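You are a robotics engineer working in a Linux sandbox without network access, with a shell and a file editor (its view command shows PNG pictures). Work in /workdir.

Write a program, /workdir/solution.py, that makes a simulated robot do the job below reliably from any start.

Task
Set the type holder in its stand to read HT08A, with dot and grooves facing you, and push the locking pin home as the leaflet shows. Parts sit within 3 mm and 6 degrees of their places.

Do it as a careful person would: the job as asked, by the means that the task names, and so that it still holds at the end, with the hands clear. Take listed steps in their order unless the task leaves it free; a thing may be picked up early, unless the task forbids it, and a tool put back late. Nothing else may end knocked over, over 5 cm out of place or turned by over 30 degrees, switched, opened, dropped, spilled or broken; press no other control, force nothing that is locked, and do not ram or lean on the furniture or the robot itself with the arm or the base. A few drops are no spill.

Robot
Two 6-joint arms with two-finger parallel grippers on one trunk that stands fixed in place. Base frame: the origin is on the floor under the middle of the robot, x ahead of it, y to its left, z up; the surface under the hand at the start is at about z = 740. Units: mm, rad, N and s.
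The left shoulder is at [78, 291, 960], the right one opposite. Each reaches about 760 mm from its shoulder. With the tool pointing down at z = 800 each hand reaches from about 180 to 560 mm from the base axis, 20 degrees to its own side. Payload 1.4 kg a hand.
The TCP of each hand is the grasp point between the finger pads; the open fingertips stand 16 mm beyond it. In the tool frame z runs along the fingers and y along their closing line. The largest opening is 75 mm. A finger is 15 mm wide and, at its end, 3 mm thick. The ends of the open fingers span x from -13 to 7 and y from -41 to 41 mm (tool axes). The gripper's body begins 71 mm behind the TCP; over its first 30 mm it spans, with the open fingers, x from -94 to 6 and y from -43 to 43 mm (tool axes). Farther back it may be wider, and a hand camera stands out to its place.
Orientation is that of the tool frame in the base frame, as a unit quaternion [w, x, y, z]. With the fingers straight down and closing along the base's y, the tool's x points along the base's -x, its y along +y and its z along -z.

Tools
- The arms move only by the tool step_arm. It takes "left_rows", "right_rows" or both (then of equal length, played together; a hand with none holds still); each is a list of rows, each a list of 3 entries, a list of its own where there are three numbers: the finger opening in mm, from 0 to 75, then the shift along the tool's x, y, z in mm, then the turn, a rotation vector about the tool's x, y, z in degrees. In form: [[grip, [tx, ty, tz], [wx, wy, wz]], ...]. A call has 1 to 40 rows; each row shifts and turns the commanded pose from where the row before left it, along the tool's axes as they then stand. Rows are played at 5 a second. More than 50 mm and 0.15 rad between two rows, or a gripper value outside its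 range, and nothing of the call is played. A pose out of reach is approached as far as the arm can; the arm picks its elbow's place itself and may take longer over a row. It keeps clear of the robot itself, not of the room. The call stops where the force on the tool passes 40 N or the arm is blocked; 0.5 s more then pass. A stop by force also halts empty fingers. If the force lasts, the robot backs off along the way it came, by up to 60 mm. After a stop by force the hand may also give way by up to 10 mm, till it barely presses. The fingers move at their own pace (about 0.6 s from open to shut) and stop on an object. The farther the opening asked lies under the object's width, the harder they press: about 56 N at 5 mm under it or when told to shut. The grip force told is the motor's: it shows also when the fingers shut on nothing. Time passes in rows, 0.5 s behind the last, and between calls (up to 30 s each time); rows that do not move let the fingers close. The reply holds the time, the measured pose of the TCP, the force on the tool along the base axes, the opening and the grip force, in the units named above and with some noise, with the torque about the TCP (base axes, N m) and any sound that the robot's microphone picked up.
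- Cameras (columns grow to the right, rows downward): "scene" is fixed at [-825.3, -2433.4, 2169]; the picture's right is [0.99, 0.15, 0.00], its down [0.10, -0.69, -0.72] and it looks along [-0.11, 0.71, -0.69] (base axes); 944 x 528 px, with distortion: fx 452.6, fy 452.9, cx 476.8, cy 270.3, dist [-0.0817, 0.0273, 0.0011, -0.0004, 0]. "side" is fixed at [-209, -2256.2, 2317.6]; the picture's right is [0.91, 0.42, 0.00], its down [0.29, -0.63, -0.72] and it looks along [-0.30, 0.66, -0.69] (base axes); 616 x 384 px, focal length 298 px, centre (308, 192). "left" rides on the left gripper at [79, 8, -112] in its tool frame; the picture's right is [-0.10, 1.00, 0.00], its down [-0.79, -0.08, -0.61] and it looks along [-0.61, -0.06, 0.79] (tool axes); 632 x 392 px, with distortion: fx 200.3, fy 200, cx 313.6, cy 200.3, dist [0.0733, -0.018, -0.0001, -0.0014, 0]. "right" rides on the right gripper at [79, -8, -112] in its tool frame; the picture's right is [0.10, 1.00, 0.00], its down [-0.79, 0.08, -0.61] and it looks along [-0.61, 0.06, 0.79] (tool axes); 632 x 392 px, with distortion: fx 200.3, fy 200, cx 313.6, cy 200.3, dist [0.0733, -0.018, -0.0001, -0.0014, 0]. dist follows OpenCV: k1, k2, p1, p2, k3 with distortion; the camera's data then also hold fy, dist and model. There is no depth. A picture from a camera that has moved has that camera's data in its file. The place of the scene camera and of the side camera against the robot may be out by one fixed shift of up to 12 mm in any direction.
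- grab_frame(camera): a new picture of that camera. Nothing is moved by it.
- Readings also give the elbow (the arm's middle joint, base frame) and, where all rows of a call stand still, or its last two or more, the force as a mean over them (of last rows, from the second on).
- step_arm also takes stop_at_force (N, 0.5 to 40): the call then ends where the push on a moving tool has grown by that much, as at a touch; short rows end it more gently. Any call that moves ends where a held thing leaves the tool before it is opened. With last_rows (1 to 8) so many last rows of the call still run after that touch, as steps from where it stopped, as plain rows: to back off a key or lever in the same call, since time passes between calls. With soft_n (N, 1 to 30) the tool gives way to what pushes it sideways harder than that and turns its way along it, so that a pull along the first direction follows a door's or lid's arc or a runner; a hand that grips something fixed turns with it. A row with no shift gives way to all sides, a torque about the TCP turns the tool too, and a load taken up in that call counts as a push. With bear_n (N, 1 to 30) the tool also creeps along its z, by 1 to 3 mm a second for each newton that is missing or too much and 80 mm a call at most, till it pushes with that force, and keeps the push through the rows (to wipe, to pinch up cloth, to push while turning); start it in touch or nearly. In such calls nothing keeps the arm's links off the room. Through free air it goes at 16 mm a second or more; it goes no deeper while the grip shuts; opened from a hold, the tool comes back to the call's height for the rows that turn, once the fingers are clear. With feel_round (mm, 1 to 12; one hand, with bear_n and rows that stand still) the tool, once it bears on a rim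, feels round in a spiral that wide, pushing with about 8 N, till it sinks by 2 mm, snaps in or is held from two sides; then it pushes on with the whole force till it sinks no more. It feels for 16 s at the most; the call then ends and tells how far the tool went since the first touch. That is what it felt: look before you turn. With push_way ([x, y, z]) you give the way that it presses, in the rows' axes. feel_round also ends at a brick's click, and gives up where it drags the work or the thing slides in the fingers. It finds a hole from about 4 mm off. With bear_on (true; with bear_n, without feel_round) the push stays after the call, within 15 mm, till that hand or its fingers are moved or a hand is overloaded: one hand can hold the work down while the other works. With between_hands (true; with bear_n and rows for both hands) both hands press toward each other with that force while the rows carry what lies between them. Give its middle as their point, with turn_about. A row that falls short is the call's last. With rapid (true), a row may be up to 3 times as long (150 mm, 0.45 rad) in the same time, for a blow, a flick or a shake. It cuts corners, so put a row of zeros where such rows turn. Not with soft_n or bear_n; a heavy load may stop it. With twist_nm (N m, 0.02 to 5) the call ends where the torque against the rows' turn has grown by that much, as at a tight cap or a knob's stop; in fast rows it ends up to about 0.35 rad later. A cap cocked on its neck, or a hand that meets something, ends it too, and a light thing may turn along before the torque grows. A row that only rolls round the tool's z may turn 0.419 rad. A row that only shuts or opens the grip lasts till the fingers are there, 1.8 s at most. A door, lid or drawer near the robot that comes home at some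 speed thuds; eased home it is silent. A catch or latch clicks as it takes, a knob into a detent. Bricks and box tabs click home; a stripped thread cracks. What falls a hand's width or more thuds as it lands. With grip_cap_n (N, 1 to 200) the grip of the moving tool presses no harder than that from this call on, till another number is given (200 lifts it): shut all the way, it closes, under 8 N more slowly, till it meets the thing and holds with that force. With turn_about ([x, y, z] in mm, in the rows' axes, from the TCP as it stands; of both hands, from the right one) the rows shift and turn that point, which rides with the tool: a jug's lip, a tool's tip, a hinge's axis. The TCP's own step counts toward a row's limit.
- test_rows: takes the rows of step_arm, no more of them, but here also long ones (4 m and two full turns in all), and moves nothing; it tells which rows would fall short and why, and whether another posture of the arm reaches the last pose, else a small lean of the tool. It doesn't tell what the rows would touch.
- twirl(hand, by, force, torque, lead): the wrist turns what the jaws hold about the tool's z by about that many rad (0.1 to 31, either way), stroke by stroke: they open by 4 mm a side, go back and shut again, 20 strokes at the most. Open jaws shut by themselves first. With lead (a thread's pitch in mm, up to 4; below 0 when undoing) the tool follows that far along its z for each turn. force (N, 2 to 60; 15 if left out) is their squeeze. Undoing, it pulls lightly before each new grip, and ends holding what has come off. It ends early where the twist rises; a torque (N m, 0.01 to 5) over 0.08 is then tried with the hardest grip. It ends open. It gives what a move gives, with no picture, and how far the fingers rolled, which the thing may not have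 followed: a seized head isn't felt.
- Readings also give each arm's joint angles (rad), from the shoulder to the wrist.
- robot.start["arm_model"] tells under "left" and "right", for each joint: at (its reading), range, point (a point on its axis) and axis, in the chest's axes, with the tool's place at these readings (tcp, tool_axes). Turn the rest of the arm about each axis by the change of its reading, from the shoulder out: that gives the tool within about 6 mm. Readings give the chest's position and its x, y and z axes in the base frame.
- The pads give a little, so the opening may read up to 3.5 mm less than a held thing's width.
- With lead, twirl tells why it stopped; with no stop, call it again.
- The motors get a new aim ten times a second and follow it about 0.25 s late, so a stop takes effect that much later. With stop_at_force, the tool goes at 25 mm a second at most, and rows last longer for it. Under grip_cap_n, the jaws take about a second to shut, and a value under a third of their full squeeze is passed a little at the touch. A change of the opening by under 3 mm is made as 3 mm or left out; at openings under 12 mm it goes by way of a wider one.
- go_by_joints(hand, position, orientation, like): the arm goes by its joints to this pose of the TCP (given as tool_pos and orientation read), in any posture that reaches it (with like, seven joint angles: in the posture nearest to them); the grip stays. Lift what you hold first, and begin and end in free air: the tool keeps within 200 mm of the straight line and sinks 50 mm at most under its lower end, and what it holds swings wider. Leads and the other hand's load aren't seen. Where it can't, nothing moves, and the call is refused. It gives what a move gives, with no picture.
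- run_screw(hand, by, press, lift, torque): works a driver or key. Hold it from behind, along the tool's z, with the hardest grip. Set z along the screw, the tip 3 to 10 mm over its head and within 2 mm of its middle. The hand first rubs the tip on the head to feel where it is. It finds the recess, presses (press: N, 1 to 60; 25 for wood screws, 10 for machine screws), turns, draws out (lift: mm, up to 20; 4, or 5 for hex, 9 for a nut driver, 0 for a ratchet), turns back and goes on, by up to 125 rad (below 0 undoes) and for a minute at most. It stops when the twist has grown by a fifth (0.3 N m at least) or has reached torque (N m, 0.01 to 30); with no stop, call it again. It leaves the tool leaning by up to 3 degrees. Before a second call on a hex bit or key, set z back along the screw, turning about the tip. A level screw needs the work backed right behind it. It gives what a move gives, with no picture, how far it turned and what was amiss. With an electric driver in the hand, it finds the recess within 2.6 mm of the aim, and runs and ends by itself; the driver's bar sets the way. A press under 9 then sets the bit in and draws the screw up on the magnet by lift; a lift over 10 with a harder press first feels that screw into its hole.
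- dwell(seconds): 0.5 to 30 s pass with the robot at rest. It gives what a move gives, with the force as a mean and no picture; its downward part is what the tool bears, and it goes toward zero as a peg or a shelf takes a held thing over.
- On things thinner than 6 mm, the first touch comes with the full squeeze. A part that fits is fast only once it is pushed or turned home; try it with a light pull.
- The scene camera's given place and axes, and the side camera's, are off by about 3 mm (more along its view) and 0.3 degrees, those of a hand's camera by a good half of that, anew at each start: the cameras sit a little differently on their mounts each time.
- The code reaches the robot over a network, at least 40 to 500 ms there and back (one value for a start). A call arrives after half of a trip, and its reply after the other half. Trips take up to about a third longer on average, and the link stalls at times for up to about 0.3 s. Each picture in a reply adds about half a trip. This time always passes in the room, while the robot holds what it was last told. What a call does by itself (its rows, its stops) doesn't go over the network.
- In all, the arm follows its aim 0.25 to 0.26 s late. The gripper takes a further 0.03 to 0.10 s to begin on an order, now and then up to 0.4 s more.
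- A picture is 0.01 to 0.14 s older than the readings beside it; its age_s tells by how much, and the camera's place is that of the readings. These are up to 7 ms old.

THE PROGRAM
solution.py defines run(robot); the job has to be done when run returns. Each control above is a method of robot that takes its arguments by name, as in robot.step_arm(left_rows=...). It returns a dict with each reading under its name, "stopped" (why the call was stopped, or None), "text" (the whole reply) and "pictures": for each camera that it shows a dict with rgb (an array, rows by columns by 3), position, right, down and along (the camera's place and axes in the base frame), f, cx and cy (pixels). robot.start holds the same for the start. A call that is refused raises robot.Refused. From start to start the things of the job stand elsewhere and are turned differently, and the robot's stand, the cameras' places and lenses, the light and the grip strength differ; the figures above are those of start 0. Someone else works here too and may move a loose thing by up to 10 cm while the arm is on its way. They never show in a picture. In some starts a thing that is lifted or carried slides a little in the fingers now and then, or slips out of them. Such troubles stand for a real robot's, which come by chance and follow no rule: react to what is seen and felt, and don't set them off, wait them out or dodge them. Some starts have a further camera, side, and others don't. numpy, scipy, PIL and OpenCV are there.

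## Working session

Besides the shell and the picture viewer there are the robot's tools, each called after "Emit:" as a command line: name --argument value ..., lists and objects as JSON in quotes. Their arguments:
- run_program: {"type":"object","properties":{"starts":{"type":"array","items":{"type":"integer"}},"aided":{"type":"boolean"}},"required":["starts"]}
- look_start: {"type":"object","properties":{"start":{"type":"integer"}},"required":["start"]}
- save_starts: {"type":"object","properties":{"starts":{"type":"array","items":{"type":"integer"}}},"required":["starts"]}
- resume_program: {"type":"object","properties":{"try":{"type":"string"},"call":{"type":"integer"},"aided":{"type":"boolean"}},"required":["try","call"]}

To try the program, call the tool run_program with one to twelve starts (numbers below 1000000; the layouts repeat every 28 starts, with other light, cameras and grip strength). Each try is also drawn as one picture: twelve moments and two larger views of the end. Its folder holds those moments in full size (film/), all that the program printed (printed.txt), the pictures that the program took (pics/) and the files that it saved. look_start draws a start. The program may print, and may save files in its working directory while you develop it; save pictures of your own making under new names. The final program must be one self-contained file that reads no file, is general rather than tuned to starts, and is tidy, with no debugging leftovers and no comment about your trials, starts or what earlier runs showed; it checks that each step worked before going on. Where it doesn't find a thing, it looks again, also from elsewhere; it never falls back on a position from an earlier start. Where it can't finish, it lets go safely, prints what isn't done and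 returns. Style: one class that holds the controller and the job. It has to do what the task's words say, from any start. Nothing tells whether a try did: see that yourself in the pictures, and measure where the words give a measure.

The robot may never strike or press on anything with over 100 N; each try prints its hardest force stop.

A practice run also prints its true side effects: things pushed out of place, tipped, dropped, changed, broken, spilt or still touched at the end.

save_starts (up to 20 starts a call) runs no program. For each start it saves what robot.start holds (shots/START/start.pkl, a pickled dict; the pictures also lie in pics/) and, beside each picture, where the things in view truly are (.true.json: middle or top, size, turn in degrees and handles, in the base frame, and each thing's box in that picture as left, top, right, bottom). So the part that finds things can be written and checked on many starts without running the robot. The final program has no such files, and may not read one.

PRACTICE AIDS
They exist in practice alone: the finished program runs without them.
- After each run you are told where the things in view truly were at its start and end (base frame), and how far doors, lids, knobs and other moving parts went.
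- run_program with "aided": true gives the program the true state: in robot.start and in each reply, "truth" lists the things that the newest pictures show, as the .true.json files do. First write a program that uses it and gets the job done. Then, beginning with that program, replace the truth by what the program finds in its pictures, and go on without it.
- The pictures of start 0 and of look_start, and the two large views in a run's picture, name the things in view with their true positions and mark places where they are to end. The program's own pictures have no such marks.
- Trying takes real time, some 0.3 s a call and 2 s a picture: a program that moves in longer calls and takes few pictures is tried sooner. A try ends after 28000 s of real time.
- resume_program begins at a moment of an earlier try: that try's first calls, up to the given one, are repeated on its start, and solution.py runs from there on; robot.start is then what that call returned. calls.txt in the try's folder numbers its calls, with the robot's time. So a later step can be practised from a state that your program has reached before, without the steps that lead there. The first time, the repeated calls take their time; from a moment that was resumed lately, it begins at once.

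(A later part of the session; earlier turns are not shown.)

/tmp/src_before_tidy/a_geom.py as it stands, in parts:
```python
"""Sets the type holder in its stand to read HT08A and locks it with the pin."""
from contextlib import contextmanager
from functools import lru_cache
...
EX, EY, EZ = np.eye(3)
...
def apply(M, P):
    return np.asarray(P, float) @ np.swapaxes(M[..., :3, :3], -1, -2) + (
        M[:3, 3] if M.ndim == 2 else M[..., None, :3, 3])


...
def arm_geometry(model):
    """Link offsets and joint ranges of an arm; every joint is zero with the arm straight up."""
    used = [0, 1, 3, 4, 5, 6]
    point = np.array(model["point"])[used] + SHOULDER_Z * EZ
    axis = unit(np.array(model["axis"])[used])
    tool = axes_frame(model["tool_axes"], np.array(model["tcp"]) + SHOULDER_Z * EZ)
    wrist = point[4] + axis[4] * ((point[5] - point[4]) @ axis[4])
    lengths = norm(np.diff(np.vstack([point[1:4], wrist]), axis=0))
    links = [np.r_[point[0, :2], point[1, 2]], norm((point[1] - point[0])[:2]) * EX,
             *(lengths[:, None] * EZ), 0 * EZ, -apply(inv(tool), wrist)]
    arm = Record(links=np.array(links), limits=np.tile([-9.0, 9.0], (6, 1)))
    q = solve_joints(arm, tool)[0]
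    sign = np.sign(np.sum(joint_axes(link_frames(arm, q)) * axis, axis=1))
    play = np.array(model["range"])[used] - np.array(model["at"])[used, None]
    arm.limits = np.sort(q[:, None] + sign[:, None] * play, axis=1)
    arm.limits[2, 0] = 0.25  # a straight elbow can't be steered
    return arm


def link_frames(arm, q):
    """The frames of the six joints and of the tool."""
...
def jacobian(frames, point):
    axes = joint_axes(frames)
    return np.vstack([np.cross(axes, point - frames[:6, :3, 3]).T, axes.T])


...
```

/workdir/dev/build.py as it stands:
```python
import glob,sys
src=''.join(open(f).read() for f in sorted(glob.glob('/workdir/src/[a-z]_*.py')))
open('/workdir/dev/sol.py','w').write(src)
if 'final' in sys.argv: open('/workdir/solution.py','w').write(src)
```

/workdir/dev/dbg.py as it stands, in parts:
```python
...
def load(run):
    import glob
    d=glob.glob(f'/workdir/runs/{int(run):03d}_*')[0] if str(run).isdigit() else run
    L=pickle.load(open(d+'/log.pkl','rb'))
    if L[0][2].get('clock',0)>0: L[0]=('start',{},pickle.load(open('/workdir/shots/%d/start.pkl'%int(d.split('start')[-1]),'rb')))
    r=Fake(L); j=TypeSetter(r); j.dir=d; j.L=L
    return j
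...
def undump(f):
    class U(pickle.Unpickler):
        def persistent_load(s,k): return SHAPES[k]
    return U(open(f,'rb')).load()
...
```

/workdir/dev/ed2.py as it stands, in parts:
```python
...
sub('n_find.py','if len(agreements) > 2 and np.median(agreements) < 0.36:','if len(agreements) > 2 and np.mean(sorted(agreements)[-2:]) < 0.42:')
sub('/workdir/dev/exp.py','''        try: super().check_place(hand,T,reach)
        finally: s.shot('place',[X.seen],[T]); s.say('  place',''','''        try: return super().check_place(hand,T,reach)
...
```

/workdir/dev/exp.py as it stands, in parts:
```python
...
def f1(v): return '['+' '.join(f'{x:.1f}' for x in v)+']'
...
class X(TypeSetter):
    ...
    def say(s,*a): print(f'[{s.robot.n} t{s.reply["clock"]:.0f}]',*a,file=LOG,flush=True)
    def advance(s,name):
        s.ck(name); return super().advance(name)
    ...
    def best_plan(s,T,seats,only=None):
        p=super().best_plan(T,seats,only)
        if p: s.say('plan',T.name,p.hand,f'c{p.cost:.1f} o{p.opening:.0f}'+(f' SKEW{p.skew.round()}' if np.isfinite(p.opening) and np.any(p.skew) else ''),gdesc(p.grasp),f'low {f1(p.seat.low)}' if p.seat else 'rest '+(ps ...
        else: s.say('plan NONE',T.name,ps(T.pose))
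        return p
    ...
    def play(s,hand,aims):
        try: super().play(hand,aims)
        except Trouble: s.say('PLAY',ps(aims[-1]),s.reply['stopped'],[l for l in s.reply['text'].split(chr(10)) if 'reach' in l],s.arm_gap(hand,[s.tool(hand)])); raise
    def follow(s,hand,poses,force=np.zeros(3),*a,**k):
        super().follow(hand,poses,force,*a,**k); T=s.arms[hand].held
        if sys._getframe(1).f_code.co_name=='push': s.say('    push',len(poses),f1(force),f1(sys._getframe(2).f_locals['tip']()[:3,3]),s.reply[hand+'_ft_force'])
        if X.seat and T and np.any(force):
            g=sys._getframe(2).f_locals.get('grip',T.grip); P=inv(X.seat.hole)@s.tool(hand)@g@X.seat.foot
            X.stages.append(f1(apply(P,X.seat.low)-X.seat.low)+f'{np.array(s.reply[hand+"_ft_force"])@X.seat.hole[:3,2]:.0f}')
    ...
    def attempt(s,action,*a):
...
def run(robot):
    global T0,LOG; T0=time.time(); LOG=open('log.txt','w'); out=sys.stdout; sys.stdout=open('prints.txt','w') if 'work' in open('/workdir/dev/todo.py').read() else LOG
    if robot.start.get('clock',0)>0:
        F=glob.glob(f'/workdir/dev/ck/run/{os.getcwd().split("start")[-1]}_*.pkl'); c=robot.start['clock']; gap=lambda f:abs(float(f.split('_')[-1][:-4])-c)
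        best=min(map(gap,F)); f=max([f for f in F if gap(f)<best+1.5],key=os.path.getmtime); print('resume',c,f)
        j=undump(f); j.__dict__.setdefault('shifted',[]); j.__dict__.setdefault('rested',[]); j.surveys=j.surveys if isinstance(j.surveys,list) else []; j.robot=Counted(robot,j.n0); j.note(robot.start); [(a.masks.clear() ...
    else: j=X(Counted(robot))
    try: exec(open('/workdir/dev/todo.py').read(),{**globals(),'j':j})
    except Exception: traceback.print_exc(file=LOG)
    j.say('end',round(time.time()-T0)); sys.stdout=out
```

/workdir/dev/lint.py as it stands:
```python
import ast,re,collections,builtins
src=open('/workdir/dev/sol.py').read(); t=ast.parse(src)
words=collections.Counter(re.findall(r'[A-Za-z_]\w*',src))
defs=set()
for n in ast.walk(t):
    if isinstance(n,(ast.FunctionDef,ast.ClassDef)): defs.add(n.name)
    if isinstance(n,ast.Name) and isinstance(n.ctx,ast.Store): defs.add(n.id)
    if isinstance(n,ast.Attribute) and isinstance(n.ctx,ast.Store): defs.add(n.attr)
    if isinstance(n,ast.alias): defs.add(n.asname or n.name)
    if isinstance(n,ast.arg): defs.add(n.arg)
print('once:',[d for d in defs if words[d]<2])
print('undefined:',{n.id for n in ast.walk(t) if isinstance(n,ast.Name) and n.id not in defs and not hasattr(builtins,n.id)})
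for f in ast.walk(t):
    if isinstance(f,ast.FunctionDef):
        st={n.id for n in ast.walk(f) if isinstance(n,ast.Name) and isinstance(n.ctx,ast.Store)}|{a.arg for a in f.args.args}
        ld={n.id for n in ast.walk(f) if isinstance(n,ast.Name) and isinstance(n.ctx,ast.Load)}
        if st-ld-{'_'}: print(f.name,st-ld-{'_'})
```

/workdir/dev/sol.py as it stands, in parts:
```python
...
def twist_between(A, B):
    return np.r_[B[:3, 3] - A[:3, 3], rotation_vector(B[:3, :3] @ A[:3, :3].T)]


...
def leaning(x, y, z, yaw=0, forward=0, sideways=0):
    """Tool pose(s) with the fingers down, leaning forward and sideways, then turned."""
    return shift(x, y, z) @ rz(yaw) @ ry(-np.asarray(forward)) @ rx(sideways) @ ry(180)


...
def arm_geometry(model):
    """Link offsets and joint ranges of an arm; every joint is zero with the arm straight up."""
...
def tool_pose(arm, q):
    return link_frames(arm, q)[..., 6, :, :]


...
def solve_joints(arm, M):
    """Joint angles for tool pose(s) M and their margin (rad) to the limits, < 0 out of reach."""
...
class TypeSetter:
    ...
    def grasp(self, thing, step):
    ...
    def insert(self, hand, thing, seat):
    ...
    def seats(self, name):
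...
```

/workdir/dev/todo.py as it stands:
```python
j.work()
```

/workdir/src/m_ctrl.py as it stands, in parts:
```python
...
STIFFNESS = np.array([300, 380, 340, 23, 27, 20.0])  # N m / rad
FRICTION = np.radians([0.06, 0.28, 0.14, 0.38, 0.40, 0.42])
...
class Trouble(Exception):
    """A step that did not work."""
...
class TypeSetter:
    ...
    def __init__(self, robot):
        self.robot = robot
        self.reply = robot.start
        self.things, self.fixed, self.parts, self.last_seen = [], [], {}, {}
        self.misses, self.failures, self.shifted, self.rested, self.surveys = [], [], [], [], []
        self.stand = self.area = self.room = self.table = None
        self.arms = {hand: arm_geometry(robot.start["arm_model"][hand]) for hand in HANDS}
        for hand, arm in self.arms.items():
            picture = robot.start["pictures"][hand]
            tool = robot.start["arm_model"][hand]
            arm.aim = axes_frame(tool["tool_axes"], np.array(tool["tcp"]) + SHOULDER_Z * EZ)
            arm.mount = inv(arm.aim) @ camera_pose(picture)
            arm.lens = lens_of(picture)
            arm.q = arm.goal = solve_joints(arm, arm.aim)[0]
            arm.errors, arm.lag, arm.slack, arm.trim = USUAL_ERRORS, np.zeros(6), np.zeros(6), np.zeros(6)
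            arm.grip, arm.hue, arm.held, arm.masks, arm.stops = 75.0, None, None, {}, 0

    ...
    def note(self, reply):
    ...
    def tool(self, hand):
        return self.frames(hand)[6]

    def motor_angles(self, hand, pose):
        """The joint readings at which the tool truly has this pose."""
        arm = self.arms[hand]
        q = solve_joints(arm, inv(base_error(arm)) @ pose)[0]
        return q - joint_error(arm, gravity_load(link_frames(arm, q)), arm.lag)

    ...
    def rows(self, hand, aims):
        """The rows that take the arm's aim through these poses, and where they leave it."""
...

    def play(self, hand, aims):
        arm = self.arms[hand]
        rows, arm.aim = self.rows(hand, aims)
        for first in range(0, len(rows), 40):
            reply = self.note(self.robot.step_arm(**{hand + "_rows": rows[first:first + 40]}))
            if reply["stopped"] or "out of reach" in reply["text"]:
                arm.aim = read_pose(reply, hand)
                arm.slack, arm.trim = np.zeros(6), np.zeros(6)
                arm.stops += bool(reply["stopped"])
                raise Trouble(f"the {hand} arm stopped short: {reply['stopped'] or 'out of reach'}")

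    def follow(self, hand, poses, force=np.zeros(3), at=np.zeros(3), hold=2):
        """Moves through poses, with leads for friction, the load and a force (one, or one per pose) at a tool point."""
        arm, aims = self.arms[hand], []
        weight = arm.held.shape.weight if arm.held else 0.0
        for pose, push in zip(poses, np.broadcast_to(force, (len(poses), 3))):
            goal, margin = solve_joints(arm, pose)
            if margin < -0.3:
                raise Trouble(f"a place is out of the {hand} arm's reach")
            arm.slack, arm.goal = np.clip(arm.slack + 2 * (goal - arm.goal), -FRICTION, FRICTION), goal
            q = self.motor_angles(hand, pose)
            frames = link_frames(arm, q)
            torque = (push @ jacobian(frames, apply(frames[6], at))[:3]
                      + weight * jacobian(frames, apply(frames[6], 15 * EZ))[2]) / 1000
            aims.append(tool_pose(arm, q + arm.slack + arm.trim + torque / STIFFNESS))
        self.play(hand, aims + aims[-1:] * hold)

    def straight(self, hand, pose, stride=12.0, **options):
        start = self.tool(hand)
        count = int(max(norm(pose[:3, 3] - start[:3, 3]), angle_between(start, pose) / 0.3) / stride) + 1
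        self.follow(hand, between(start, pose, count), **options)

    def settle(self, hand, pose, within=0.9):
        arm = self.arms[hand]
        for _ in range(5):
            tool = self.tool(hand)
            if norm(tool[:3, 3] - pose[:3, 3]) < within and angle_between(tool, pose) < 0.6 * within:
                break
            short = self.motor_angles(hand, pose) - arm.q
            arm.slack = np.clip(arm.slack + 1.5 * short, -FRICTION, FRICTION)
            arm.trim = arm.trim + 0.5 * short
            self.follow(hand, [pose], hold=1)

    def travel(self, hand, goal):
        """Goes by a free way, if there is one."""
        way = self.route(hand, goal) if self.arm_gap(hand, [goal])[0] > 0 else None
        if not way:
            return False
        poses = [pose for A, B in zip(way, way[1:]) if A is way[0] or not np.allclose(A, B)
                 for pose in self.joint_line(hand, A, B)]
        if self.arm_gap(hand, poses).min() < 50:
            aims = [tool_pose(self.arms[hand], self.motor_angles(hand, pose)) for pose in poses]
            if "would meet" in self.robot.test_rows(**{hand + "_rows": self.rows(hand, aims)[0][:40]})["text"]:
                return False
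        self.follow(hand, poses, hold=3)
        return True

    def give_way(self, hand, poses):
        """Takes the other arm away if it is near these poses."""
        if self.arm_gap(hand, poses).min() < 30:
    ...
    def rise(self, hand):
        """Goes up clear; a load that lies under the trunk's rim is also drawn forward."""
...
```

```bash
cd /workdir && d=runs/082_start32; grep -m3 PLAY $d/log.txt | cut -c1-520; sed -n '96,103p' $d/calls.txt | cut -c1-200; python3 - <<'EOF'
import sys; sys.path.insert(0,'dev')
from dbg import *
import exp
F=sorted(glob.glob('dev/ck/run/32_*.pkl'),key=os.path.getmtime)
for f in F[1:5]:
    j=undump(f); a=j.arms['left']
    print(f, 'q',a.q, 'read',j.reply['left_joint angles'])
print(a.limits.T, 'err',a.errors[:6])
m=pickle.load(open('shots/4/start.pkl','rb'))['arm_model']['left'] if os.path.exists('shots/4/start.pkl') else pickle.load(open('shots/0/start.pkl','rb'))['arm_model']['left']
print(m['range'],m['at']); print(arm_geometry(m).limits.T)
EOF
```

```text
[100 t216] PLAY [294.9  366.23 877.57] [175.51 -42.34 178.49] None ['left hand out of reach, approached as far as the arm can: row 9 (row 9: joint 4 at its end (1 is at the shoulder); short by 8.0 mm and 0.0 rad)'] [520.07]
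[101 t216] PLAY [298.76 368.39 882.2 ] [175.31 -40.46 178.19] None ['left hand out of reach, approached as far as the arm can: row 1 (row 1: joint 4 at its end (1 is at the shoulder); short by 6.0 mm and 0.035 rad)'] [519.22]
[102 t218] PLAY [475.25  28.5  894.83] [175.09  35.28  86.89] None ['left hand out of reach, approached as far as the arm can: row 1 (row 1: joint 4 at its end (1 is at the shoulder); short by 25.0 mm and 0.017 rad)'] [515.57]
96 209.2 s step_arm
97 210.3 s step_arm
98 211.9 s step_arm
99 213.0 s step_arm
100 215.5 s step_arm
101 216.4 s step_arm
102 218.1 s step_arm
103 219.0 s step_arm
dev/ck/run/32_195.0.pkl q [-0.44  0.43  2.04  1.17 -0.9   0.97] read [0.436, 0.426, 0.0, 2.276, 0.934, 2.47, -0.97]
dev/ck/run/32_216.4.pkl q [ 0.13  0.81  1.3   1.7  -0.18  0.13] read [-0.133, 0.805, 0.0, 1.538, 1.459, 1.754, -0.126]
dev/ck/run/32_219.0.pkl q [ 0.13  0.76  1.36  1.7  -0.18  0.13] read [-0.129, 0.757, 0.0, 1.593, 1.461, 1.754, -0.126]
dev/ck/run/32_221.4.pkl q [ 0.13  0.75  1.37  1.7  -0.18  0.13] read [-0.129, 0.752, 0.0, 1.607, 1.461, 1.754, -0.126]
[[-3.   -1.53  0.25 -1.29 -1.46 -2.07]
 [ 2.61  2.06  2.82  1.79  1.62  2.05]] err [ 0.02  0.    0.    0.01  0.08 -0.01]
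[[-2.58309, 3.01942], [-1.53589, 2.05949], [0.0, 0.0], [0.03491, 3.05433], [-1.53589, 1.53589], [0.03491, 3.10669], [-2.05949, 2.05949]] [0.42987, 0.08081, 0.0, 1.66208, 1.3919, 1.57202, 0.4194]
[[-3.02 -1.54  0.25 -1.3  -1.54 -2.06]
 [ 2.58  2.06  2.81  1.78  1.54  2.06]]
```

```bash
cd /workdir && cat > dev/todo.py <<'EOF'
X.ck=lambda *a:None
h='left'; arm=j.arms[h]
def show(tag):
    print(tag,'q',arm.q.round(3),'aimq',solve_joints(arm,arm.aim)[0].round(3),'|',[l[:230] for l in j.reply['text'].split('\n') if 'reach' in l or 'command' in l])
try: j.advance('holder')
except Trouble as e: print(e)
show('after')
print(j.reply['text'][:900])
def raw(rows): j.note(j.robot.step_arm(left_rows=rows))
raw([[0,[0,0,0],[0,0,0]]]*3); show('zero')
raw([[0,[0,0,0],[0,0,0]]]*3); show('zero')
q0=arm.q.copy()
for d in (-0.1,):
    j.play(h,[tool_pose(arm,q0+d*np.eye(6)[3])]*3); show(f'back {d}')
P=tool_pose(arm,q0-0.1*np.eye(6)[3]); w=Rotation.from_matrix(P[:3,:3]).as_quat()
try:
    j.note(j.robot.go_by_joints(hand=h,position=P[:3,3].tolist(),orientation=[w[3],*w[:3]],like=j.reply['left_joint angles'])); arm.aim=P; show('by joints'); print(j.reply['text'][:300])
except Exception as e: print('refused',e)
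for d in (-0.02,0,0.02,0.04,0.06,0.08,0.1):
    rows,arm.aim=j.rows(h,[tool_pose(arm,q0+d*np.eye(6)[3])]*3); raw(rows); show(f'to {d}')
EOF
grep CK runs/082_start32/log.txt | head -3
```

```text
[62 t118] == CK holder
[88 t195] == CK holder
[101 t216] == CK holder
```

Emit:
resume_program --try "runs/082_start32" --call 88

```text
start 32: the program ran to its end; ended at 231 s after 24 calls; force stops 0; side effects: type holder is still touched; picture: runs/083_start32/film.png
truly, at the start (base frame, mm): type holder middle [495.0, 139.0, 769.0], turned -1.0 degrees; figure eight type middle [408.0, 163.0, 761.0], turned -159.0 degrees; letter a type middle [367.0, 309.0, 761.0], turned 154.0 degrees; letter h type middle [402.0, 39.0, 761.0], turned 37.0 degrees; figure zero type middle [248.0, -55.0, 761.0], turned 136.0 degrees; letter t type middle [303.0, 220.0, 761.0], turned -42.0 degrees; locking pin middle [483.0, -65.0, 745.0], turned -171.0 degrees; letter v type middle [317.0, 169.0, 767.0], turned -90.0 degrees; pin rest middle [350.0, -95.0, 752.0], turned -90.0 degrees; letter m type middle [363.0, 123.0, 767.0], turned -90.0 degrees; letter x type middle [317.0, 77.0, 767.0], turned -90.0 degrees; type block middle [340.0, 100.0, 748.0], turned -90.0 degrees; holder block middle [500.0, 201.0, 759.0], turned -91.0 degrees; medium collet middle [315.0, -265.0, 760.0], turned -90.0 degrees; chuck body middle [405.0, -268.0, 779.0], turned -90.0 degrees; small collet middle [315.0, -330.0, 760.0], turned -90.0 degrees
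truly, at the end (base frame, mm): type holder middle [274.0, 365.0, 843.0], turned 5.0 degrees; figure eight type middle [408.0, 163.0, 761.0], turned -159.0 degrees; letter h type middle [402.0, 39.0, 761.0], turned 37.0 degrees; figure zero type middle [248.0, -55.0, 761.0], turned 136.0 degrees; letter t type middle [303.0, 220.0, 761.0], turned -42.0 degrees; locking pin middle [483.0, -65.0, 745.0], turned -171.0 degrees; large collet middle [315.0, -395.0, 760.0], turned -90.0 degrees; small collet middle [315.0, -330.0, 760.0], turned -90.0 degrees; letter v type middle [317.0, 169.0, 767.0], turned -90.0 degrees; medium collet middle [315.0, -265.0, 760.0], turned -90.0 degrees; chuck body middle [405.0, -268.0, 779.0], turned -90.0 degrees; knurled nut middle [320.0, -475.0, 752.0], turned -90.0 degrees; chuck body middle [475.0, -268.0, 779.0], turned -90.0 degrees; letter m type middle [363.0, 123.0, 767.0], turned -90.0 degrees; holder block middle [500.0, 201.0, 759.0], turned -91.0 degrees; chuck block middle [475.0, -268.0, 755.0], turned -90.0 degrees
```

```bash
cd /workdir && tail -n +6 runs/083_start32/log.txt | cut -c1-330
```

```text
the left arm stopped short: out of reach
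after q [ 0.13  0.8   1.29  1.69 -0.18  0.13] aimq [ 0.13  0.8   1.29  1.69 -0.18  0.13] | ['left hand out of reach, approached as far as the arm can: row 9 (row 9: joint 4 at its end (1 is at the shoulder); short by 7.0 mm and 0.0 rad)']
clock: 217.3
left_tool_pos: [303.7, 368.7, 854.9]
left_orientation: [-0.325, 0.026, 0.944, 0.045]
left_ft_force: [3.8, 0.6, -5.0]
left_torque: [0.05, -0.15, -0.08]
left_width: 26.9
left_grasp_force: 50.8
left_joint angles: [-0.133, 0.801, 0.0, 1.532, 1.454, 1.754, -0.127]
left_elbow: [268.1, 328.0, 1144.1]
left hand out of reach, approached as far as the arm can: row 9 (row 9: joint 4 at its end (1 is at the shoulder); short by 7.0 mm and 0.0 rad)
right_tool_pos: [308.8, -370.1, 950.4]
right_orientation: [-0.003, 0.004, 1.0, -0.002]
right_ft_force: [-0.6, 0.4, 0.6]
right_torque: [0.0, -0.01, -0.01]
right_width: 75.0
right_grasp_force: 0.1
right_joint angles: [-0.234, 0.124, 0.0, 1.813, 1.211, 1.576, -0.225]
right_elbow: [111.2, -312.0, 1222.1]
left joints allow a turn about the tool's z of: [1.92, -0.524]
chest position: [-0.0, 0.0, 960.0]
chest axes: [[1.0, 0.0, 0.0], [0.0, 1.0, 0.0], [
zero q [ 0.13  0.8   1.29  1.69 -0.18  0.13] aimq [ 0.13  0.8   1.29  1.69 -0.18  0.13] | []
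zero q [ 0.13  0.8   1.29  1.69 -0.18  0.13] aimq [ 0.13  0.8   1.29  1.69 -0.18  0.13] | []
back -0.1 q [ 0.13  0.8   1.29  1.63 -0.18  0.13] aimq [ 0.13  0.8   1.29  1.59 -0.18  0.13] | []
by joints q [ 0.13  0.8   1.3   1.55 -0.18  0.13] aimq [ 0.13  0.8   1.29  1.59 -0.18  0.13] | []
clock: 222.3
left_tool_pos: [326.5, 371.8, 832.2]
left_orientation: [-0.261, 0.02, 0.963, 0.055]
left_ft_force: [2.5, 0.2, -4.0]
left_torque: [0.02, -0.01, -0.06]
left_width: 26.9
left_grasp_force: 50.9
left_joint angles: [-0.133, 0.801, 0.0, 1.536, 1.318, 1.752, -0.127]
left_elbow: [267.8, 328.1, 1
to -0.02 q [ 0.13  0.8   1.29  1.6  -0.18  0.13] aimq [ 0.13  0.8   1.29  1.67 -0.18  0.13] | []
to 0 q [ 0.14  0.8   1.29  1.62 -0.18  0.13] aimq [ 0.13  0.8   1.29  1.69 -0.18  0.13] | []
to 0.02 q [ 0.14  0.8   1.29  1.64 -0.18  0.13] aimq [ 0.13  0.8   1.29  1.71 -0.18  0.13] | []
to 0.04 q [ 0.13  0.8   1.3   1.65 -0.18  0.13] aimq [ 0.13  0.8   1.29  1.73 -0.18  0.13] | []
to 0.06 q [ 0.13  0.8   1.3   1.68 -0.18  0.13] aimq [ 0.13  0.8   1.3   1.75 -0.18  0.13] | []
to 0.08 q [ 0.14  0.8   1.3   1.69 -0.18  0.13] aimq [ 0.13  0.8   1.29  1.77 -0.18  0.13] | []
to 0.1 q [ 0.13  0.8   1.3   1.7  -0.18  0.13] aimq [ 0.13  0.8   1.29  1.79 -0.18  0.13] | ['left hand out of reach, approached as far as the arm can: row 1 (row 1: joint 4 at its end (1 is at the shoulder); short by 4.0 mm and 0.017 rad)']
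[112 t231] end 23
```

```bash
cd /workdir && cat > /tmp/e2.py <<'EOF'
import sys,re
sys.path.insert(0,'dev'); from sub import sub
sub('src/a_geom.py','from contextlib import contextmanager','from contextlib import contextmanager')
sub('src/a_geom.py','''    arm.limits = np.sort(q[:, None] + sign[:, None] * play, axis=1)
''','''    arm.limits = np.sort(q[:, None] + sign[:, None] * play, axis=1)
    arm.ends = arm.limits + [0.015, -0.015]  # of what the motors can be told
''')
s=open('src/m_ctrl.py').read()
a=s.index('    def play(self'); b=s.index('    def straight(self')
s=s[:a]+'''    def play(self, hand, aims):
        rows, self.arms[hand].aim = self.rows(hand, aims)
        for first in range(0, len(rows), 40):
            self.check_arrival(hand, self.robot.step_arm(**{hand + "_rows": rows[first:first + 40]}))

    def check_arrival(self, hand, reply):
        """Takes note of a move's end. If it fell short, the robot's aim is known only roughly from then on."""
        arm, stopped = self.arms[hand], self.note(reply)["stopped"]
        arm.astray |= bool(stopped) or "out of reach" in reply["text"]
        if stopped or "out of reach" in reply["text"]:
            arm.aim = tool_pose(arm, arm.q if stopped else arm.q + arm.slack + self.give(hand, arm.q))
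            arm.slack, arm.trim, arm.stops = arm.slack * (not stopped), np.zeros(6), arm.stops + bool(stopped)
            raise Trouble(f"the {hand} arm stopped short: {stopped or 'out of reach'}")

    def renew_aim(self, hand):
        """Makes the robot's aim the same as the one kept here."""
        arm = self.arms[hand]
        x, y, z, w = Rotation.from_matrix(arm.aim[:3, :3]).as_quat().tolist()
        with suppress(self.robot.Refused):
            self.check_arrival(hand, self.robot.go_by_joints(hand=hand, position=arm.aim[:3, 3].tolist(),
                                                             orientation=[w, x, y, z],
                                                             like=self.reply[hand + "_joint angles"]))
            arm.astray = False

    def give(self, hand, q, force=np.zeros(3), at=np.zeros(3)):
        """How far the joints give under the load and a force that a point of the tool is to exert."""
        arm = self.arms[hand]
        frames, weight = link_frames(arm, q), arm.held.shape.weight if arm.held else 0.0
        return (force @ jacobian(frames, apply(frames[6], at))[:3]
                + weight * jacobian(frames, apply(frames[6], 15 * EZ))[2]) / 1000 / STIFFNESS

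    def follow(self, hand, poses, force=np.zeros(3), at=np.zeros(3), hold=2):
        """Moves through poses, with leads for friction, the load and a force (one, or one per pose) at a tool point."""
        arm, aims = self.arms[hand], []
        for pose, push in zip(poses, np.broadcast_to(force, (len(poses), 3))):
            goal, margin = solve_joints(arm, pose)
            if margin < -0.3:
                raise Trouble(f"a place is out of the {hand} arm's reach")
            arm.slack, arm.goal = np.clip(arm.slack + 2 * (goal - arm.goal), -FRICTION, FRICTION), goal
            q = self.motor_angles(hand, pose)
            led = q + arm.slack + arm.trim + self.give(hand, q, push, at)
            aims.append(tool_pose(arm, np.clip(led, np.minimum(arm.ends[:, 0], q), np.maximum(arm.ends[:, 1], q))))
        self.play(hand, aims + aims[-1:] * hold)

'''+s[b:]
open('src/m_ctrl.py','w').write(s)
sub('src/a_geom.py','from contextlib import contextmanager','from contextlib import contextmanager, suppress')
sub('src/m_ctrl.py','''        arm.astray |= bool(stopped) or "out of reach" in reply["text"]
        if stopped or "out of reach" in reply["text"]:
''','''        if stopped or "out of reach" in reply["text"]:
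            arm.astray = True
''')
sub('src/m_ctrl.py','arm.grip, arm.hue, arm.held, arm.masks, arm.stops = 75.0, None, None, {}, 0','arm.grip, arm.hue, arm.held, arm.masks, arm.stops, arm.astray = 75.0, None, None, {}, 0, False')
sub('src/m_ctrl.py','''        self.follow(hand, poses, hold=3)
        return True
''','''        self.follow(hand, poses, hold=3)
        if self.arms[hand].astray:
            self.renew_aim(hand)
        return True
''')
EOF
python3 /tmp/e2.py; python3 - <<'EOF'
import sys; sys.path.insert(0,'/workdir/dev')
from dbg import *
import exp
F=sorted(glob.glob('/workdir/dev/ck/run/*.pkl'),key=os.path.getmtime)
F=[f for f in F if not os.path.basename(f).startswith('32_')][-110:]
T=np.array([[a.trim for a in undump(f).arms.values()] for f in F]).reshape(-1,6)
print(np.percentile(np.abs(T),[50,90,99,100],axis=0)*1000)
EOF
```

```text
[[ 0.68  0.95  1.95  1.63  1.84  1.44]
 [ 1.93  3.71  5.83  7.2   9.63  5.07]
 [ 3.76  7.43 11.23 33.92 19.67  6.21]
 [ 3.94  7.43 19.79 33.92 27.7   9.05]]
```

```bash
cd /workdir && cat > /tmp/e3.py <<'EOF'
import sys,re
sys.path.insert(0,'dev'); from sub import sub
sub('src/m_ctrl.py','''        self.follow(hand, poses, hold=3)
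        if self.arms[hand].astray:
            self.renew_aim(hand)
''','''        self.renew_aim(hand)
        self.follow(hand, poses, hold=3)
        self.renew_aim(hand)
''')
sub('src/m_ctrl.py','''        """Makes the robot's aim the same as the one kept here."""
        arm = self.arms[hand]
        x, y, z, w = Rotation.from_matrix(arm.aim[:3, :3]).as_quat().tolist()
        with suppress(self.robot.Refused):
            self.check_arrival(hand, self.robot.go_by_joints(hand=hand, position=arm.aim[:3, 3].tolist(),
                                                             orientation=[w, x, y, z],
                                                             like=self.reply[hand + "_joint angles"]))
            arm.astray = False
''','''        """In free air: makes the robot's aim the one kept here again, if they may have come apart."""
        arm, joints = self.arms[hand], self.reply[hand + "_joint angles"]
        place, turn = arm.aim[:3, 3].tolist(), np.roll(Rotation.from_matrix(arm.aim[:3, :3]).as_quat(), 1).tolist()
        if arm.astray:
            with suppress(self.robot.Refused):
                self.check_arrival(hand, self.robot.go_by_joints(hand=hand, position=place, orientation=turn, like=joints))
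                arm.astray = False
''')
sub('src/m_ctrl.py','''                self.check_arrival(hand, self.robot.go_by_joints(hand=hand, position=place, orientation=turn, like=joints))
''','''                reply = self.robot.go_by_joints(hand=hand, position=place, orientation=turn, like=joints)
                self.check_arrival(hand, reply)
''')
sub('src/m_ctrl.py','arm.trim = arm.trim + 0.5 * short','arm.trim = np.clip(arm.trim + 0.5 * short, -0.03, 0.03)')
sub('dev/exp.py',"a.__dict__.setdefault('stops',0))","a.__dict__.setdefault('stops',0),a.__dict__.setdefault('astray',False),a.__dict__.setdefault('ends',arm_geometry(robot.start['arm_model'][h] if 'arm_model' in robot.start else pickle.load(open('/workdir/shots/0/start.pkl','rb'))['arm_model'][h]).ends))")
sub('dev/exp.py',"for a in j.arms.values()]\n    else","for h,a in j.arms.items()]\n    else")
sub('dev/exp.py',"    def follow(s,","    def renew_aim(s,hand):\n        a=s.arms[hand]; was=a.astray; t=s.tool(hand); super().renew_aim(hand)\n        if was: s.say('  !! renew',not a.astray,f1(twist_between(t,s.tool(hand))*[1,1,1,57,57,57]))\n    def follow(s,")
EOF
python3 /tmp/e3.py; python3 dev/build.py; python3 dev/lint.py; echo 'j.work()' > dev/todo.py; grep -n "reply\[" src/*.py | cut -c1-150; python3 -c "
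import pickle; print([k for k in pickle.load(open('shots/0/start.pkl','rb'))])"
```

```text
once: ['UNSEEN', 'run']
undefined: {'mishap', 'trouble'}
src/a_geom.py:205:    w, x, y, z = reply[hand + "_orientation"]
src/a_geom.py:206:    return frame(Rotation.from_quat([x, y, z, w]).as_matrix(), reply[hand + "_tool_pos"])
src/m_ctrl.py:82:        return self.reply[hand + "_width"]
src/m_ctrl.py:231:        if stopped or "out of reach" in reply["text"]:
src/m_ctrl.py:239:        arm, joints = self.arms[hand], self.reply[hand + "_joint angles"]
['stopped', 'text', 'clock', 'left_tool_pos', 'left_orientation', 'left_ft_force', 'left_torque', 'left_width', 'left_grasp_force', 'left_joint angles', 'left_elbow', 'right_tool_pos', 'right_orientation', 'right_ft_force', 'right_torque', 'right_width', 'right_grasp_force', 'right_joint angles', 'right_elbow', 'chest position', 'chest axes', 'pictures', 'arm_model']
```

Emit:
resume_program --try "runs/082_start32" --call 88

```text
start 32: the program ran to its end; ended at 854 s after 323 calls; force stops 0; side effects: none; picture: runs/084_start32/film.png
truly, at the start (base frame, mm): type holder middle [495.0, 139.0, 769.0], turned -1.0 degrees; figure eight type middle [408.0, 163.0, 761.0], turned -159.0 degrees; letter a type middle [367.0, 309.0, 761.0], turned 154.0 degrees; letter h type middle [402.0, 39.0, 761.0], turned 37.0 degrees; figure zero type middle [248.0, -55.0, 761.0], turned 136.0 degrees; letter t type middle [303.0, 220.0, 761.0], turned -42.0 degrees; locking pin middle [483.0, -65.0, 745.0], turned -171.0 degrees; letter v type middle [317.0, 169.0, 767.0], turned -90.0 degrees; pin rest middle [350.0, -95.0, 752.0], turned -90.0 degrees; letter m type middle [363.0, 123.0, 767.0], turned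 -90.0 degrees; letter x type middle [317.0, 77.0, 767.0], turned -90.0 degrees; type block middle [340.0, 100.0, 748.0], turned -90.0 degrees; holder block middle [500.0, 201.0, 759.0], turned -91.0 degrees; medium collet middle [315.0, -265.0, 760.0], turned -90.0 degrees; chuck body middle [405.0, -268.0, 779.0], turned -90.0 degrees; small collet middle [315.0, -330.0, 760.0], turned -90.0 degrees
truly, at the end (base frame, mm): type holder middle [470.0, 50.0, 784.0], turned -90.0 degrees; figure eight type middle [470.0, 34.0, 818.0], turned -91.0 degrees; letter a type middle [470.0, 17.0, 818.0], turned -90.0 degrees; letter h type middle [470.0, 85.0, 818.0], turned -91.0 degrees; figure zero type middle [470.0, 51.0, 818.0], turned -90.0 degrees; letter t type middle [470.0, 67.0, 818.0], turned -91.0 degrees; locking pin middle [462.0, 39.0, 805.0], turned -90.0 degrees; large collet middle [315.0, -395.0, 760.0], turned -90.0 degrees; small collet middle [315.0, -330.0, 760.0], turned -90.0 degrees; medium collet middle [315.0, -265.0, 760.0], turned -90.0 degrees; chuck body middle [405.0, -268.0, 779.0], turned -90.0 degrees; knurled nut middle [320.0, -475.0, 752.0], turned -90.0 degrees; letter v type middle [317.0, 169.0, 767.0], turned -90.0 degrees; chuck body middle [475.0, -268.0, 779.0], turned -90.0 degrees; chuck block middle [475.0, -268.0, 755.0], turned -90.0 degrees; letter m type middle [363.0, 123.0, 767.0], turned -90.0 degrees
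```

```bash
cd /workdir && ./S 32 8; cat > dev/todo.py <<'EOF'
X.ck=lambda *a:None
h='left'; arm=j.arms[h]
def show(tag): print(tag,'q-aim',(1000*(arm.q-solve_joints(arm,arm.aim)[0])).round(),arm.astray,j.reply['clock'])
T=j.parts['holder']; st=j.best_plan(T,j.seats('holder'),None); j.grasp(T,st); j.rise(h); show('risen')
q=arm.q.copy(); q[3]=1.9
try: j.play(h,[tool_pose(arm,q)]*3)
except Trouble as e: print(e)
show('short')
j.attempt(j.recover); show('recovered')
j.travel(h,leaning(400,100,950)); show('travelled')
print(twist_between(j.tool(h),leaning(400,100,950)))
EOF
```

```text
runs/084_start32
[214 t450] plan 0 left c12.7 oinf [-0.18 -0.56 15.62] rest [460.  320.  761.5] [0. 0. 0.]
[305 t638] plan A left c13.6 o30 [0. 3. 0.] rest [360.  300.  761.5] [ 0.  0. 45.]
[411 t854] end 427
```

Emit:
resume_program --try "runs/082_start32" --call 88

```text
start 32: the program ran to its end; ended at 225 s after 17 calls; force stops 0; side effects: type holder is still touched; picture: runs/085_start32/film.png
truly, at the start (base frame, mm): type holder middle [495.0, 139.0, 769.0], turned -1.0 degrees; figure eight type middle [408.0, 163.0, 761.0], turned -159.0 degrees; letter a type middle [367.0, 309.0, 761.0], turned 154.0 degrees; letter h type middle [402.0, 39.0, 761.0], turned 37.0 degrees; figure zero type middle [248.0, -55.0, 761.0], turned 136.0 degrees; letter t type middle [303.0, 220.0, 761.0], turned -42.0 degrees; locking pin middle [483.0, -65.0, 745.0], turned -171.0 degrees; letter v type middle [317.0, 169.0, 767.0], turned -90.0 degrees; pin rest middle [350.0, -95.0, 752.0], turned -90.0 degrees; letter m type middle [363.0, 123.0, 767.0], turned -90.0 degrees; letter x type middle [317.0, 77.0, 767.0], turned -90.0 degrees; type block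 middle [340.0, 100.0, 748.0], turned -90.0 degrees; holder block middle [500.0, 201.0, 759.0], turned -91.0 degrees; medium collet middle [315.0, -265.0, 760.0], turned -90.0 degrees; chuck body middle [405.0, -268.0, 779.0], turned -90.0 degrees; small collet middle [315.0, -330.0, 760.0], turned -90.0 degrees
truly, at the end (base frame, mm): type holder middle [387.0, 101.0, 922.0], turned -1.0 degrees; figure eight type middle [408.0, 163.0, 761.0], turned -159.0 degrees; letter h type middle [402.0, 39.0, 761.0], turned 37.0 degrees; figure zero type middle [248.0, -55.0, 761.0], turned 136.0 degrees; letter t type middle [303.0, 220.0, 761.0], turned -42.0 degrees; locking pin middle [483.0, -65.0, 745.0], turned -171.0 degrees; letter m type middle [363.0, 123.0, 767.0], turned -90.0 degrees; large collet middle [315.0, -395.0, 760.0], turned -90.0 degrees; small collet middle [315.0, -330.0, 760.0], turned -90.0 degrees; letter x type middle [317.0, 77.0, 767.0], turned -90.0 degrees; type block middle [340.0, 100.0, 748.0], turned -90.0 degrees; letter v type middle [317.0, 169.0, 767.0], turned -90.0 degrees; medium collet middle [315.0, -265.0, 760.0], turned -90.0 degrees; chuck body middle [405.0, -268.0, 779.0], turned -90.0 degrees; knurled nut middle [320.0, -475.0, 752.0], turned -90.0 degrees; holder block middle [500.0, 201.0, 759.0], turned -91.0 degrees
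```

```bash
cd /workdir && ./L 32 | tail -9 | cut -c1-150; echo 'j.work()' > dev/todo.py
```

```text
the left arm stopped short: out of reach
short q-aim [ -1.   8.   3. -43.   1.  -4.] True 218.2
[103 t220] PLAY [309.53 371.68 879.82] [175.11 -36.65 178.55] None ['left hand out of reach, approached as far as the arm can: row 5 (row 5: joint 4 a
the left arm stopped short: out of reach
recovered q-aim [ -1.   8.   3. -43.  -1.  -5.] True 219.9
[104 t221]   !! renew True [0.9 0.4 0.0 -0.1 -0.3 0.2]
travelled q-aim [ -1.   8.   8. -17. -11.  12.] False 224.7
[-3.81 -0.15  0.37  0.    0.02  0.  ]
[105 t225] end 23
```

Emit:
run_program --starts '[33,34,36,37]'

```text
start 33: the program ran to its end; ended at 894 s after 436 calls; force stops 0; side effects: none; picture: runs/086_start33/film.png
truly, at the start (base frame, mm): type holder middle [496.0, 148.0, 781.0], turned 147.0 degrees; figure eight type middle [266.0, -8.0, 761.0], turned 128.0 degrees; letter a type middle [433.0, 235.0, 761.0], turned 125.0 degrees; letter h type middle [502.0, -73.0, 761.0], turned -180.0 degrees; figure zero type middle [332.0, -164.0, 761.0], turned 109.0 degrees; letter t type middle [464.0, -3.0, 761.0], turned 90.0 degrees; locking pin middle [416.0, -113.0, 745.0], turned 46.0 degrees; letter x type middle [317.0, 127.0, 767.0], turned -90.0 degrees; letter m type middle [363.0, 173.0, 767.0], turned -90.0 degrees; letter v type middle [317.0, 219.0, 767.0], turned -90.0 degrees; type block middle [340.0, 150.0, 748.0], turned -90.0 degrees; pin rest middle [350.0, -45.0, 752.0], turned -90.0 degrees; medium collet middle [315.0, -215.0, 760.0], turned -90.0 degrees; chuck body middle [405.0, -218.0, 779.0], turned -90.0 degrees; small collet middle [315.0,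 -280.0, 760.0], turned -90.0 degrees; holder block middle [500.0, 250.0, 759.0], turned -90.0 degrees
truly, at the end (base frame, mm): type holder middle [470.0, 101.0, 784.0], turned -90.0 degrees; figure eight type middle [470.0, 84.0, 818.0], turned -91.0 degrees; letter a type middle [470.0, 67.0, 818.0], turned -90.0 degrees; letter h type middle [470.0, 134.0, 818.0], turned -90.0 degrees; figure zero type middle [470.0, 100.0, 818.0], turned -90.0 degrees; letter t type middle [470.0, 118.0, 818.0], turned -90.0 degrees; locking pin middle [463.0, 89.0, 805.0], turned -89.0 degrees; large collet middle [315.0, -345.0, 760.0], turned -90.0 degrees; knurled nut middle [320.0, -425.0, 752.0], turned -90.0 degrees; small collet middle [315.0, -280.0, 760.0], turned -90.0 degrees; letter v type middle [317.0, 219.0, 767.0], turned -90.0 degrees; chuck body middle [405.0, -218.0, 779.0], turned -90.0 degrees; medium collet middle [315.0, -215.0, 760.0], turned -90.0 degrees; letter m type middle [363.0, 173.0, 767.0], turned -90.0 degrees; chuck body middle [475.0, -218.0, 779.0], turned -90.0 degrees; type block middle [340.0, 150.0, 748.0], turned -90.0 degrees

start 34: the program ran to its end; ended at 1125 s after 479 calls; force stops 0; side effects: none; picture: runs/086_start34/film.png
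truly, at the start (base frame, mm): type holder middle [499.0, 287.0, 773.0], turned -123.0 degrees; figure eight type middle [327.0, -25.0, 761.0], turned -159.0 degrees; letter a type middle [433.0, 144.0, 747.0], turned -177.0 degrees; letter h type middle [201.0, -5.0, 761.0], turned 40.0 degrees; figure zero type middle [380.0, -48.0, 761.0], turned 103.0 degrees; letter t type middle [520.0, -16.0, 761.0], turned 25.0 degrees; locking pin middle [369.0, 150.0, 745.0], turned 78.0 degrees; large collet middle [265.0, -395.0, 760.0], turned -90.0 degrees; small collet middle [265.0, -330.0, 760.0], turned -90.0 degrees; letter v type middle [267.0, 169.0, 767.0], turned -90.0 degrees; knurled nut middle [270.0, -475.0, 752.0], turned -90.0 degrees; chuck body middle [355.0, -268.0, 779.0], turned -90.0 degrees; letter m type middle [313.0, 123.0, 767.0], turned -90.0 degrees; medium collet middle [265.0, -265.0, 760.0], turned -90.0 degrees; chuck body middle [425.0, -268.0, 779.0], turned -90.0 degrees; letter x type middle [267.0, 77.0, 767.0], turned -90.0 degrees
truly, at the end (base frame, mm): type holder middle [420.0, 50.0, 784.0], turned -90.0 degrees; figure eight type middle [420.0, 33.0, 818.0], turned -91.0 degrees; letter a type middle [420.0, 16.0, 818.0], turned -90.0 degrees; letter h type middle [420.0, 85.0, 818.0], turned -91.0 degrees; figure zero type middle [420.0, 50.0, 818.0], turned -90.0 degrees; letter t type middle [420.0, 68.0, 818.0], turned -91.0 degrees; locking pin middle [412.0, 39.0, 805.0], turned -91.0 degrees; large collet middle [265.0, -395.0, 760.0], turned -90.0 degrees; small collet middle [265.0, -330.0, 760.0], turned -90.0 degrees; chuck body middle [355.0, -268.0, 779.0], turned -90.0 degrees; medium collet middle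 [265.0, -265.0, 760.0], turned -90.0 degrees; knurled nut middle [270.0, -475.0, 752.0], turned -90.0 degrees; chuck body middle [425.0, -268.0, 779.0], turned -90.0 degrees; letter v type middle [267.0, 169.0, 767.0], turned -90.0 degrees; chuck block middle [425.0, -268.0, 755.0], turned -90.0 degrees; chuck body middle [495.0, -268.0, 779.0], turned -90.0 degrees

start 36: the program ran to its end; ended at 1194 s after 483 calls; force stops 0; side effects: none; picture: runs/086_start36/film.png
truly, at the start (base frame, mm): type holder middle [492.0, 332.0, 773.0], turned 169.0 degrees; figure eight type middle [583.0, 167.0, 747.0], turned -179.0 degrees; letter a type middle [485.0, -152.0, 761.0], turned -39.0 degrees; letter h type middle [466.0, -38.0, 761.0], turned -68.0 degrees; figure zero type middle [605.0, 185.0, 761.0], turned -119.0 degrees; letter t type middle [511.0, 162.0, 769.0], turned -125.0 degrees; locking pin middle [395.0, 71.0, 759.0], turned 80.0 degrees; letter v type middle [383.0, 226.0, 767.0], turned -99.0 degrees; letter x type middle [368.0, 135.0, 767.0], turned -99.0 degrees; letter m type middle [421.0, 173.0, 767.0], turned -99.0 degrees; type block middle [395.0, 154.0, 748.0], turned -99.0 degrees; pin rest middle [400.0, -45.0, 752.0], turned -90.0 degrees; medium collet middle [365.0, -215.0, 760.0], turned -90.0 degrees; holder block middle [550.0, 250.0, 759.0], turned -90.0 degrees; chuck body middle [455.0, -218.0, 779.0], turned -90.0 degrees; small collet middle [365.0, -280.0, 760.0], turned -90.0 degrees
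truly, at the end (base frame, mm): type holder middle [520.0, 101.0, 784.0], turned -90.0 degrees; figure eight type middle [520.0, 84.0, 818.0], turned -90.0 degrees; letter a type middle [520.0, 67.0, 818.0], turned -90.0 degrees; letter h type middle [520.0, 135.0, 818.0], turned -90.0 degrees; figure zero type middle [519.0, 101.0, 818.0], turned -89.0 degrees; letter t type middle [520.0, 118.0, 818.0], turned -91.0 degrees; locking pin middle [513.0, 89.0, 805.0], turned -89.0 degrees; large collet middle [365.0, -345.0, 760.0], turned -90.0 degrees; knurled nut middle [370.0, -425.0, 752.0], turned -90.0 degrees; small collet middle [365.0, -280.0, 760.0], turned -90.0 degrees; letter v type middle [383.0, 226.0, 767.0], turned -99.0 degrees; medium collet middle [365.0, -215.0, 760.0], turned -90.0 degrees; chuck body middle [455.0, -218.0, 779.0], turned -90.0 degrees; letter m type middle [421.0, 173.0, 767.0], turned -99.0 degrees; letter x type middle [368.0, 135.0, 767.0], turned -99.0 degrees; type block middle [395.0, 154.0, 748.0], turned -99.0 degrees

start 37: the program ran to its end; ended at 745 s after 397 calls; force stops 0; side effects: none; picture: runs/086_start37/film.png
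truly, at the start (base frame, mm): type holder middle [585.0, 56.0, 773.0], turned 51.0 degrees; figure eight type middle [327.0, -11.0, 761.0], turned -52.0 degrees; letter a type middle [470.0, 218.0, 761.0], turned -74.0 degrees; letter h type middle [415.0, -121.0, 761.0], turned -100.0 degrees; figure zero type middle [437.0, 321.0, 761.0], turned -59.0 degrees; letter t type middle [631.0, 192.0, 761.0], turned 34.0 degrees; locking pin middle [366.0, 203.0, 757.0], turned -165.0 degrees; letter x type middle [323.0, 92.0, 767.0], turned -73.0 degrees; letter v type middle [296.0, 180.0, 767.0], turned -73.0 degrees; pin rest middle [400.0, -45.0, 752.0], turned -90.0 degrees; type block middle [338.0, 121.0, 748.0], turned -73.0 degrees; letter m type middle [353.0, 150.0, 767.0], turned -73.0 degrees; medium collet middle [365.0, -215.0, 760.0], turned -90.0 degrees; chuck body middle [455.0, -218.0, 779.0], turned -90.0 degrees; holder block middle [550.0, 250.0, 759.0], turned -90.0 degrees; small collet middle [365.0, -280.0, 760.0], turned -90.0 degrees
truly, at the end (base frame, mm): type holder middle [520.0, 100.0, 784.0], turned -90.0 degrees; figure eight type middle [519.0, 83.0, 818.0], turned -90.0 degrees; letter a type middle [519.0, 67.0, 818.0], turned -90.0 degrees; letter h type middle [520.0, 135.0, 818.0], turned -90.0 degrees; figure zero type middle [520.0, 101.0, 818.0], turned -90.0 degrees; letter t type middle [520.0, 118.0, 818.0], turned -90.0 degrees; locking pin middle [512.0, 89.0, 805.0], turned -91.0 degrees; large collet middle [365.0, -345.0, 760.0], turned -90.0 degrees; knurled nut middle [370.0, -425.0, 752.0], turned -90.0 degrees; small collet middle [365.0, -280.0, 760.0], turned -90.0 degrees; medium collet middle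 [365.0, -215.0, 760.0], turned -90.0 degrees; letter m type middle [353.0, 150.0, 767.0], turned -73.0 degrees; chuck body middle [455.0, -218.0, 779.0], turned -90.0 degrees; type block middle [338.0, 121.0, 748.0], turned -73.0 degrees; letter x type middle [322.0, 93.0, 767.0], turned -73.0 degrees; chuck body middle [525.0, -218.0, 779.0], turned -90.0 degrees
```

```bash
cd /workdir && cat > E <<'EOF'
#!/bin/bash
# troubles of the newest runs at these starts
for s in "$@"; do d=$(ls -d runs/*_start$s | tail -1); echo "$s: $(cut -c1-70 $d/prints.txt | sort | uniq -c | sed -E 's/^ +//' | tr '\n' ';') $(grep -c EXC $d/log.txt) exc"; done
EOF
chmod +x E; ./E 28 30 31 33 34 36 37
```

```text
28: 1 The holder reads HT08A and is locked.; 0 exc
30: 1 The holder reads HT08A and is locked.;1 the pin is not in the grip;1 the right arm stopped short: out of reach; 0 exc
31: 1 The holder reads HT08A and is locked.;1 the holder is not where it was; 0 exc
33: 1 The holder reads HT08A and is locked.; 0 exc
34: 1 The holder reads HT08A and is locked.;2 the left arm stopped short: out of reach;1 the type H is not where it was; 0 exc
36: 1    !! stopped stopped in row 8 (left hand): the held thing left the to;1 The holder reads HT08A and is locked.;1 the left arm stopped short: stopped in row 8 (left hand): the held thi;1 the type 0 is not in the grip; 0 exc
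37: 1 The holder reads HT08A and is locked.; 0 exc
```

```bash
cd /workdir && for s in 30 34; do ./L $s | grep -B3 -A3 PLAY | grep -v 'CK\|stopped short' | cut -c1-150 | head -14; grep PLAY $(ls -d runs/*_start$s | tail -1)/log.txt | cut -c100-330; done
```

```text
[364 t689]     push 3 [-0.0 -0.0 0.0] [0.3 1.3 -90.0] [-4.6, -4.4, 0.3]
[365 t690]     push 1 [0.1 4.0 -0.0] [-0.8 0.7 -93.5] [1.9, 0.3, 0.1]
[366 t691]     push 1 [0.1 8.0 -0.0] [-2.0 0.7 -97.3] [-0.3, -2.0, -2.6]
[367 t692] PLAY [467.09  67.27 827.4 ] [-173.46   33.51  -82.9 ] None ['right hand out of reach, approached as far as the arm can: row 1 (row 1: the a
[371 t698] plan pin right c15.4 o45 SKEW[-22. -11.  -4.] [12.   -0.68  1.88] x[ 0.9  0.1 -0.3] z[-0.3  0.3 -0.9] low [0.0 0.0 0.0]
proached as far as the arm can: row 1 (row 1: the arm would meet the other arm; short by 10.0 mm and 0.035 rad)'] [-5.39]
[124 t298] plan H left c5.6 o30 [3. 0. 6.] x[-1.  0.  0.] z[-0.  0. -1.] low [7.0 -7.0 0.0]
[126 t307]   place [0.0 0.4 -0.1 0.3 0.2 0.1] a0.74 n90 [0.4 0.3 -0.0 0.1 -0.3 0.6]
[127 t309] PLAY [202.48  -3.12 804.23] [ 179.47    1.03 -141.11] None ["left hand out of reach, approached as far as the arm can: row 3 (row 3: the ar
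[130 t315] plan H left c7.7 o30 [-3.  0. 11.] x[-1.   0.   0.2] z[-0.2  0.  -1. ] low [7.0 -7.0 0.0]
[131 t322]   !! renew True [-0.1 1.0 -0.4 0.0 0.1 0.1]
[133 t324]   place [-0.0 0.4 -1.2 0.2 0.1 0.0] a0.75 n90 [-0.1 -0.4 0.0 0.2 -0.1 0.6]
[134 t326] PLAY [199.51  -6.15 809.17] [ 179.46   -9.31 -140.25] None ["left hand out of reach, approached as far as the arm can: row 3 (row 3: the ar
[137 t331] plan H left c12.5 o45 SKEW[-21.  16.   2.] [ 0.  0. 15.] x[-1.  0.  0.] z[-0.  0. -1.] low [7.0 -7.0 0.0]
roached as far as the arm can: row 3 (row 3: the arm would meet the robot's body; short by 10.0 mm and 0.017 rad)"] [152.59]
roached as far as the arm can: row 3 (row 3: the arm would meet the robot's body; short by 6.0 mm and 0.0 rad)"] [170.18]
```

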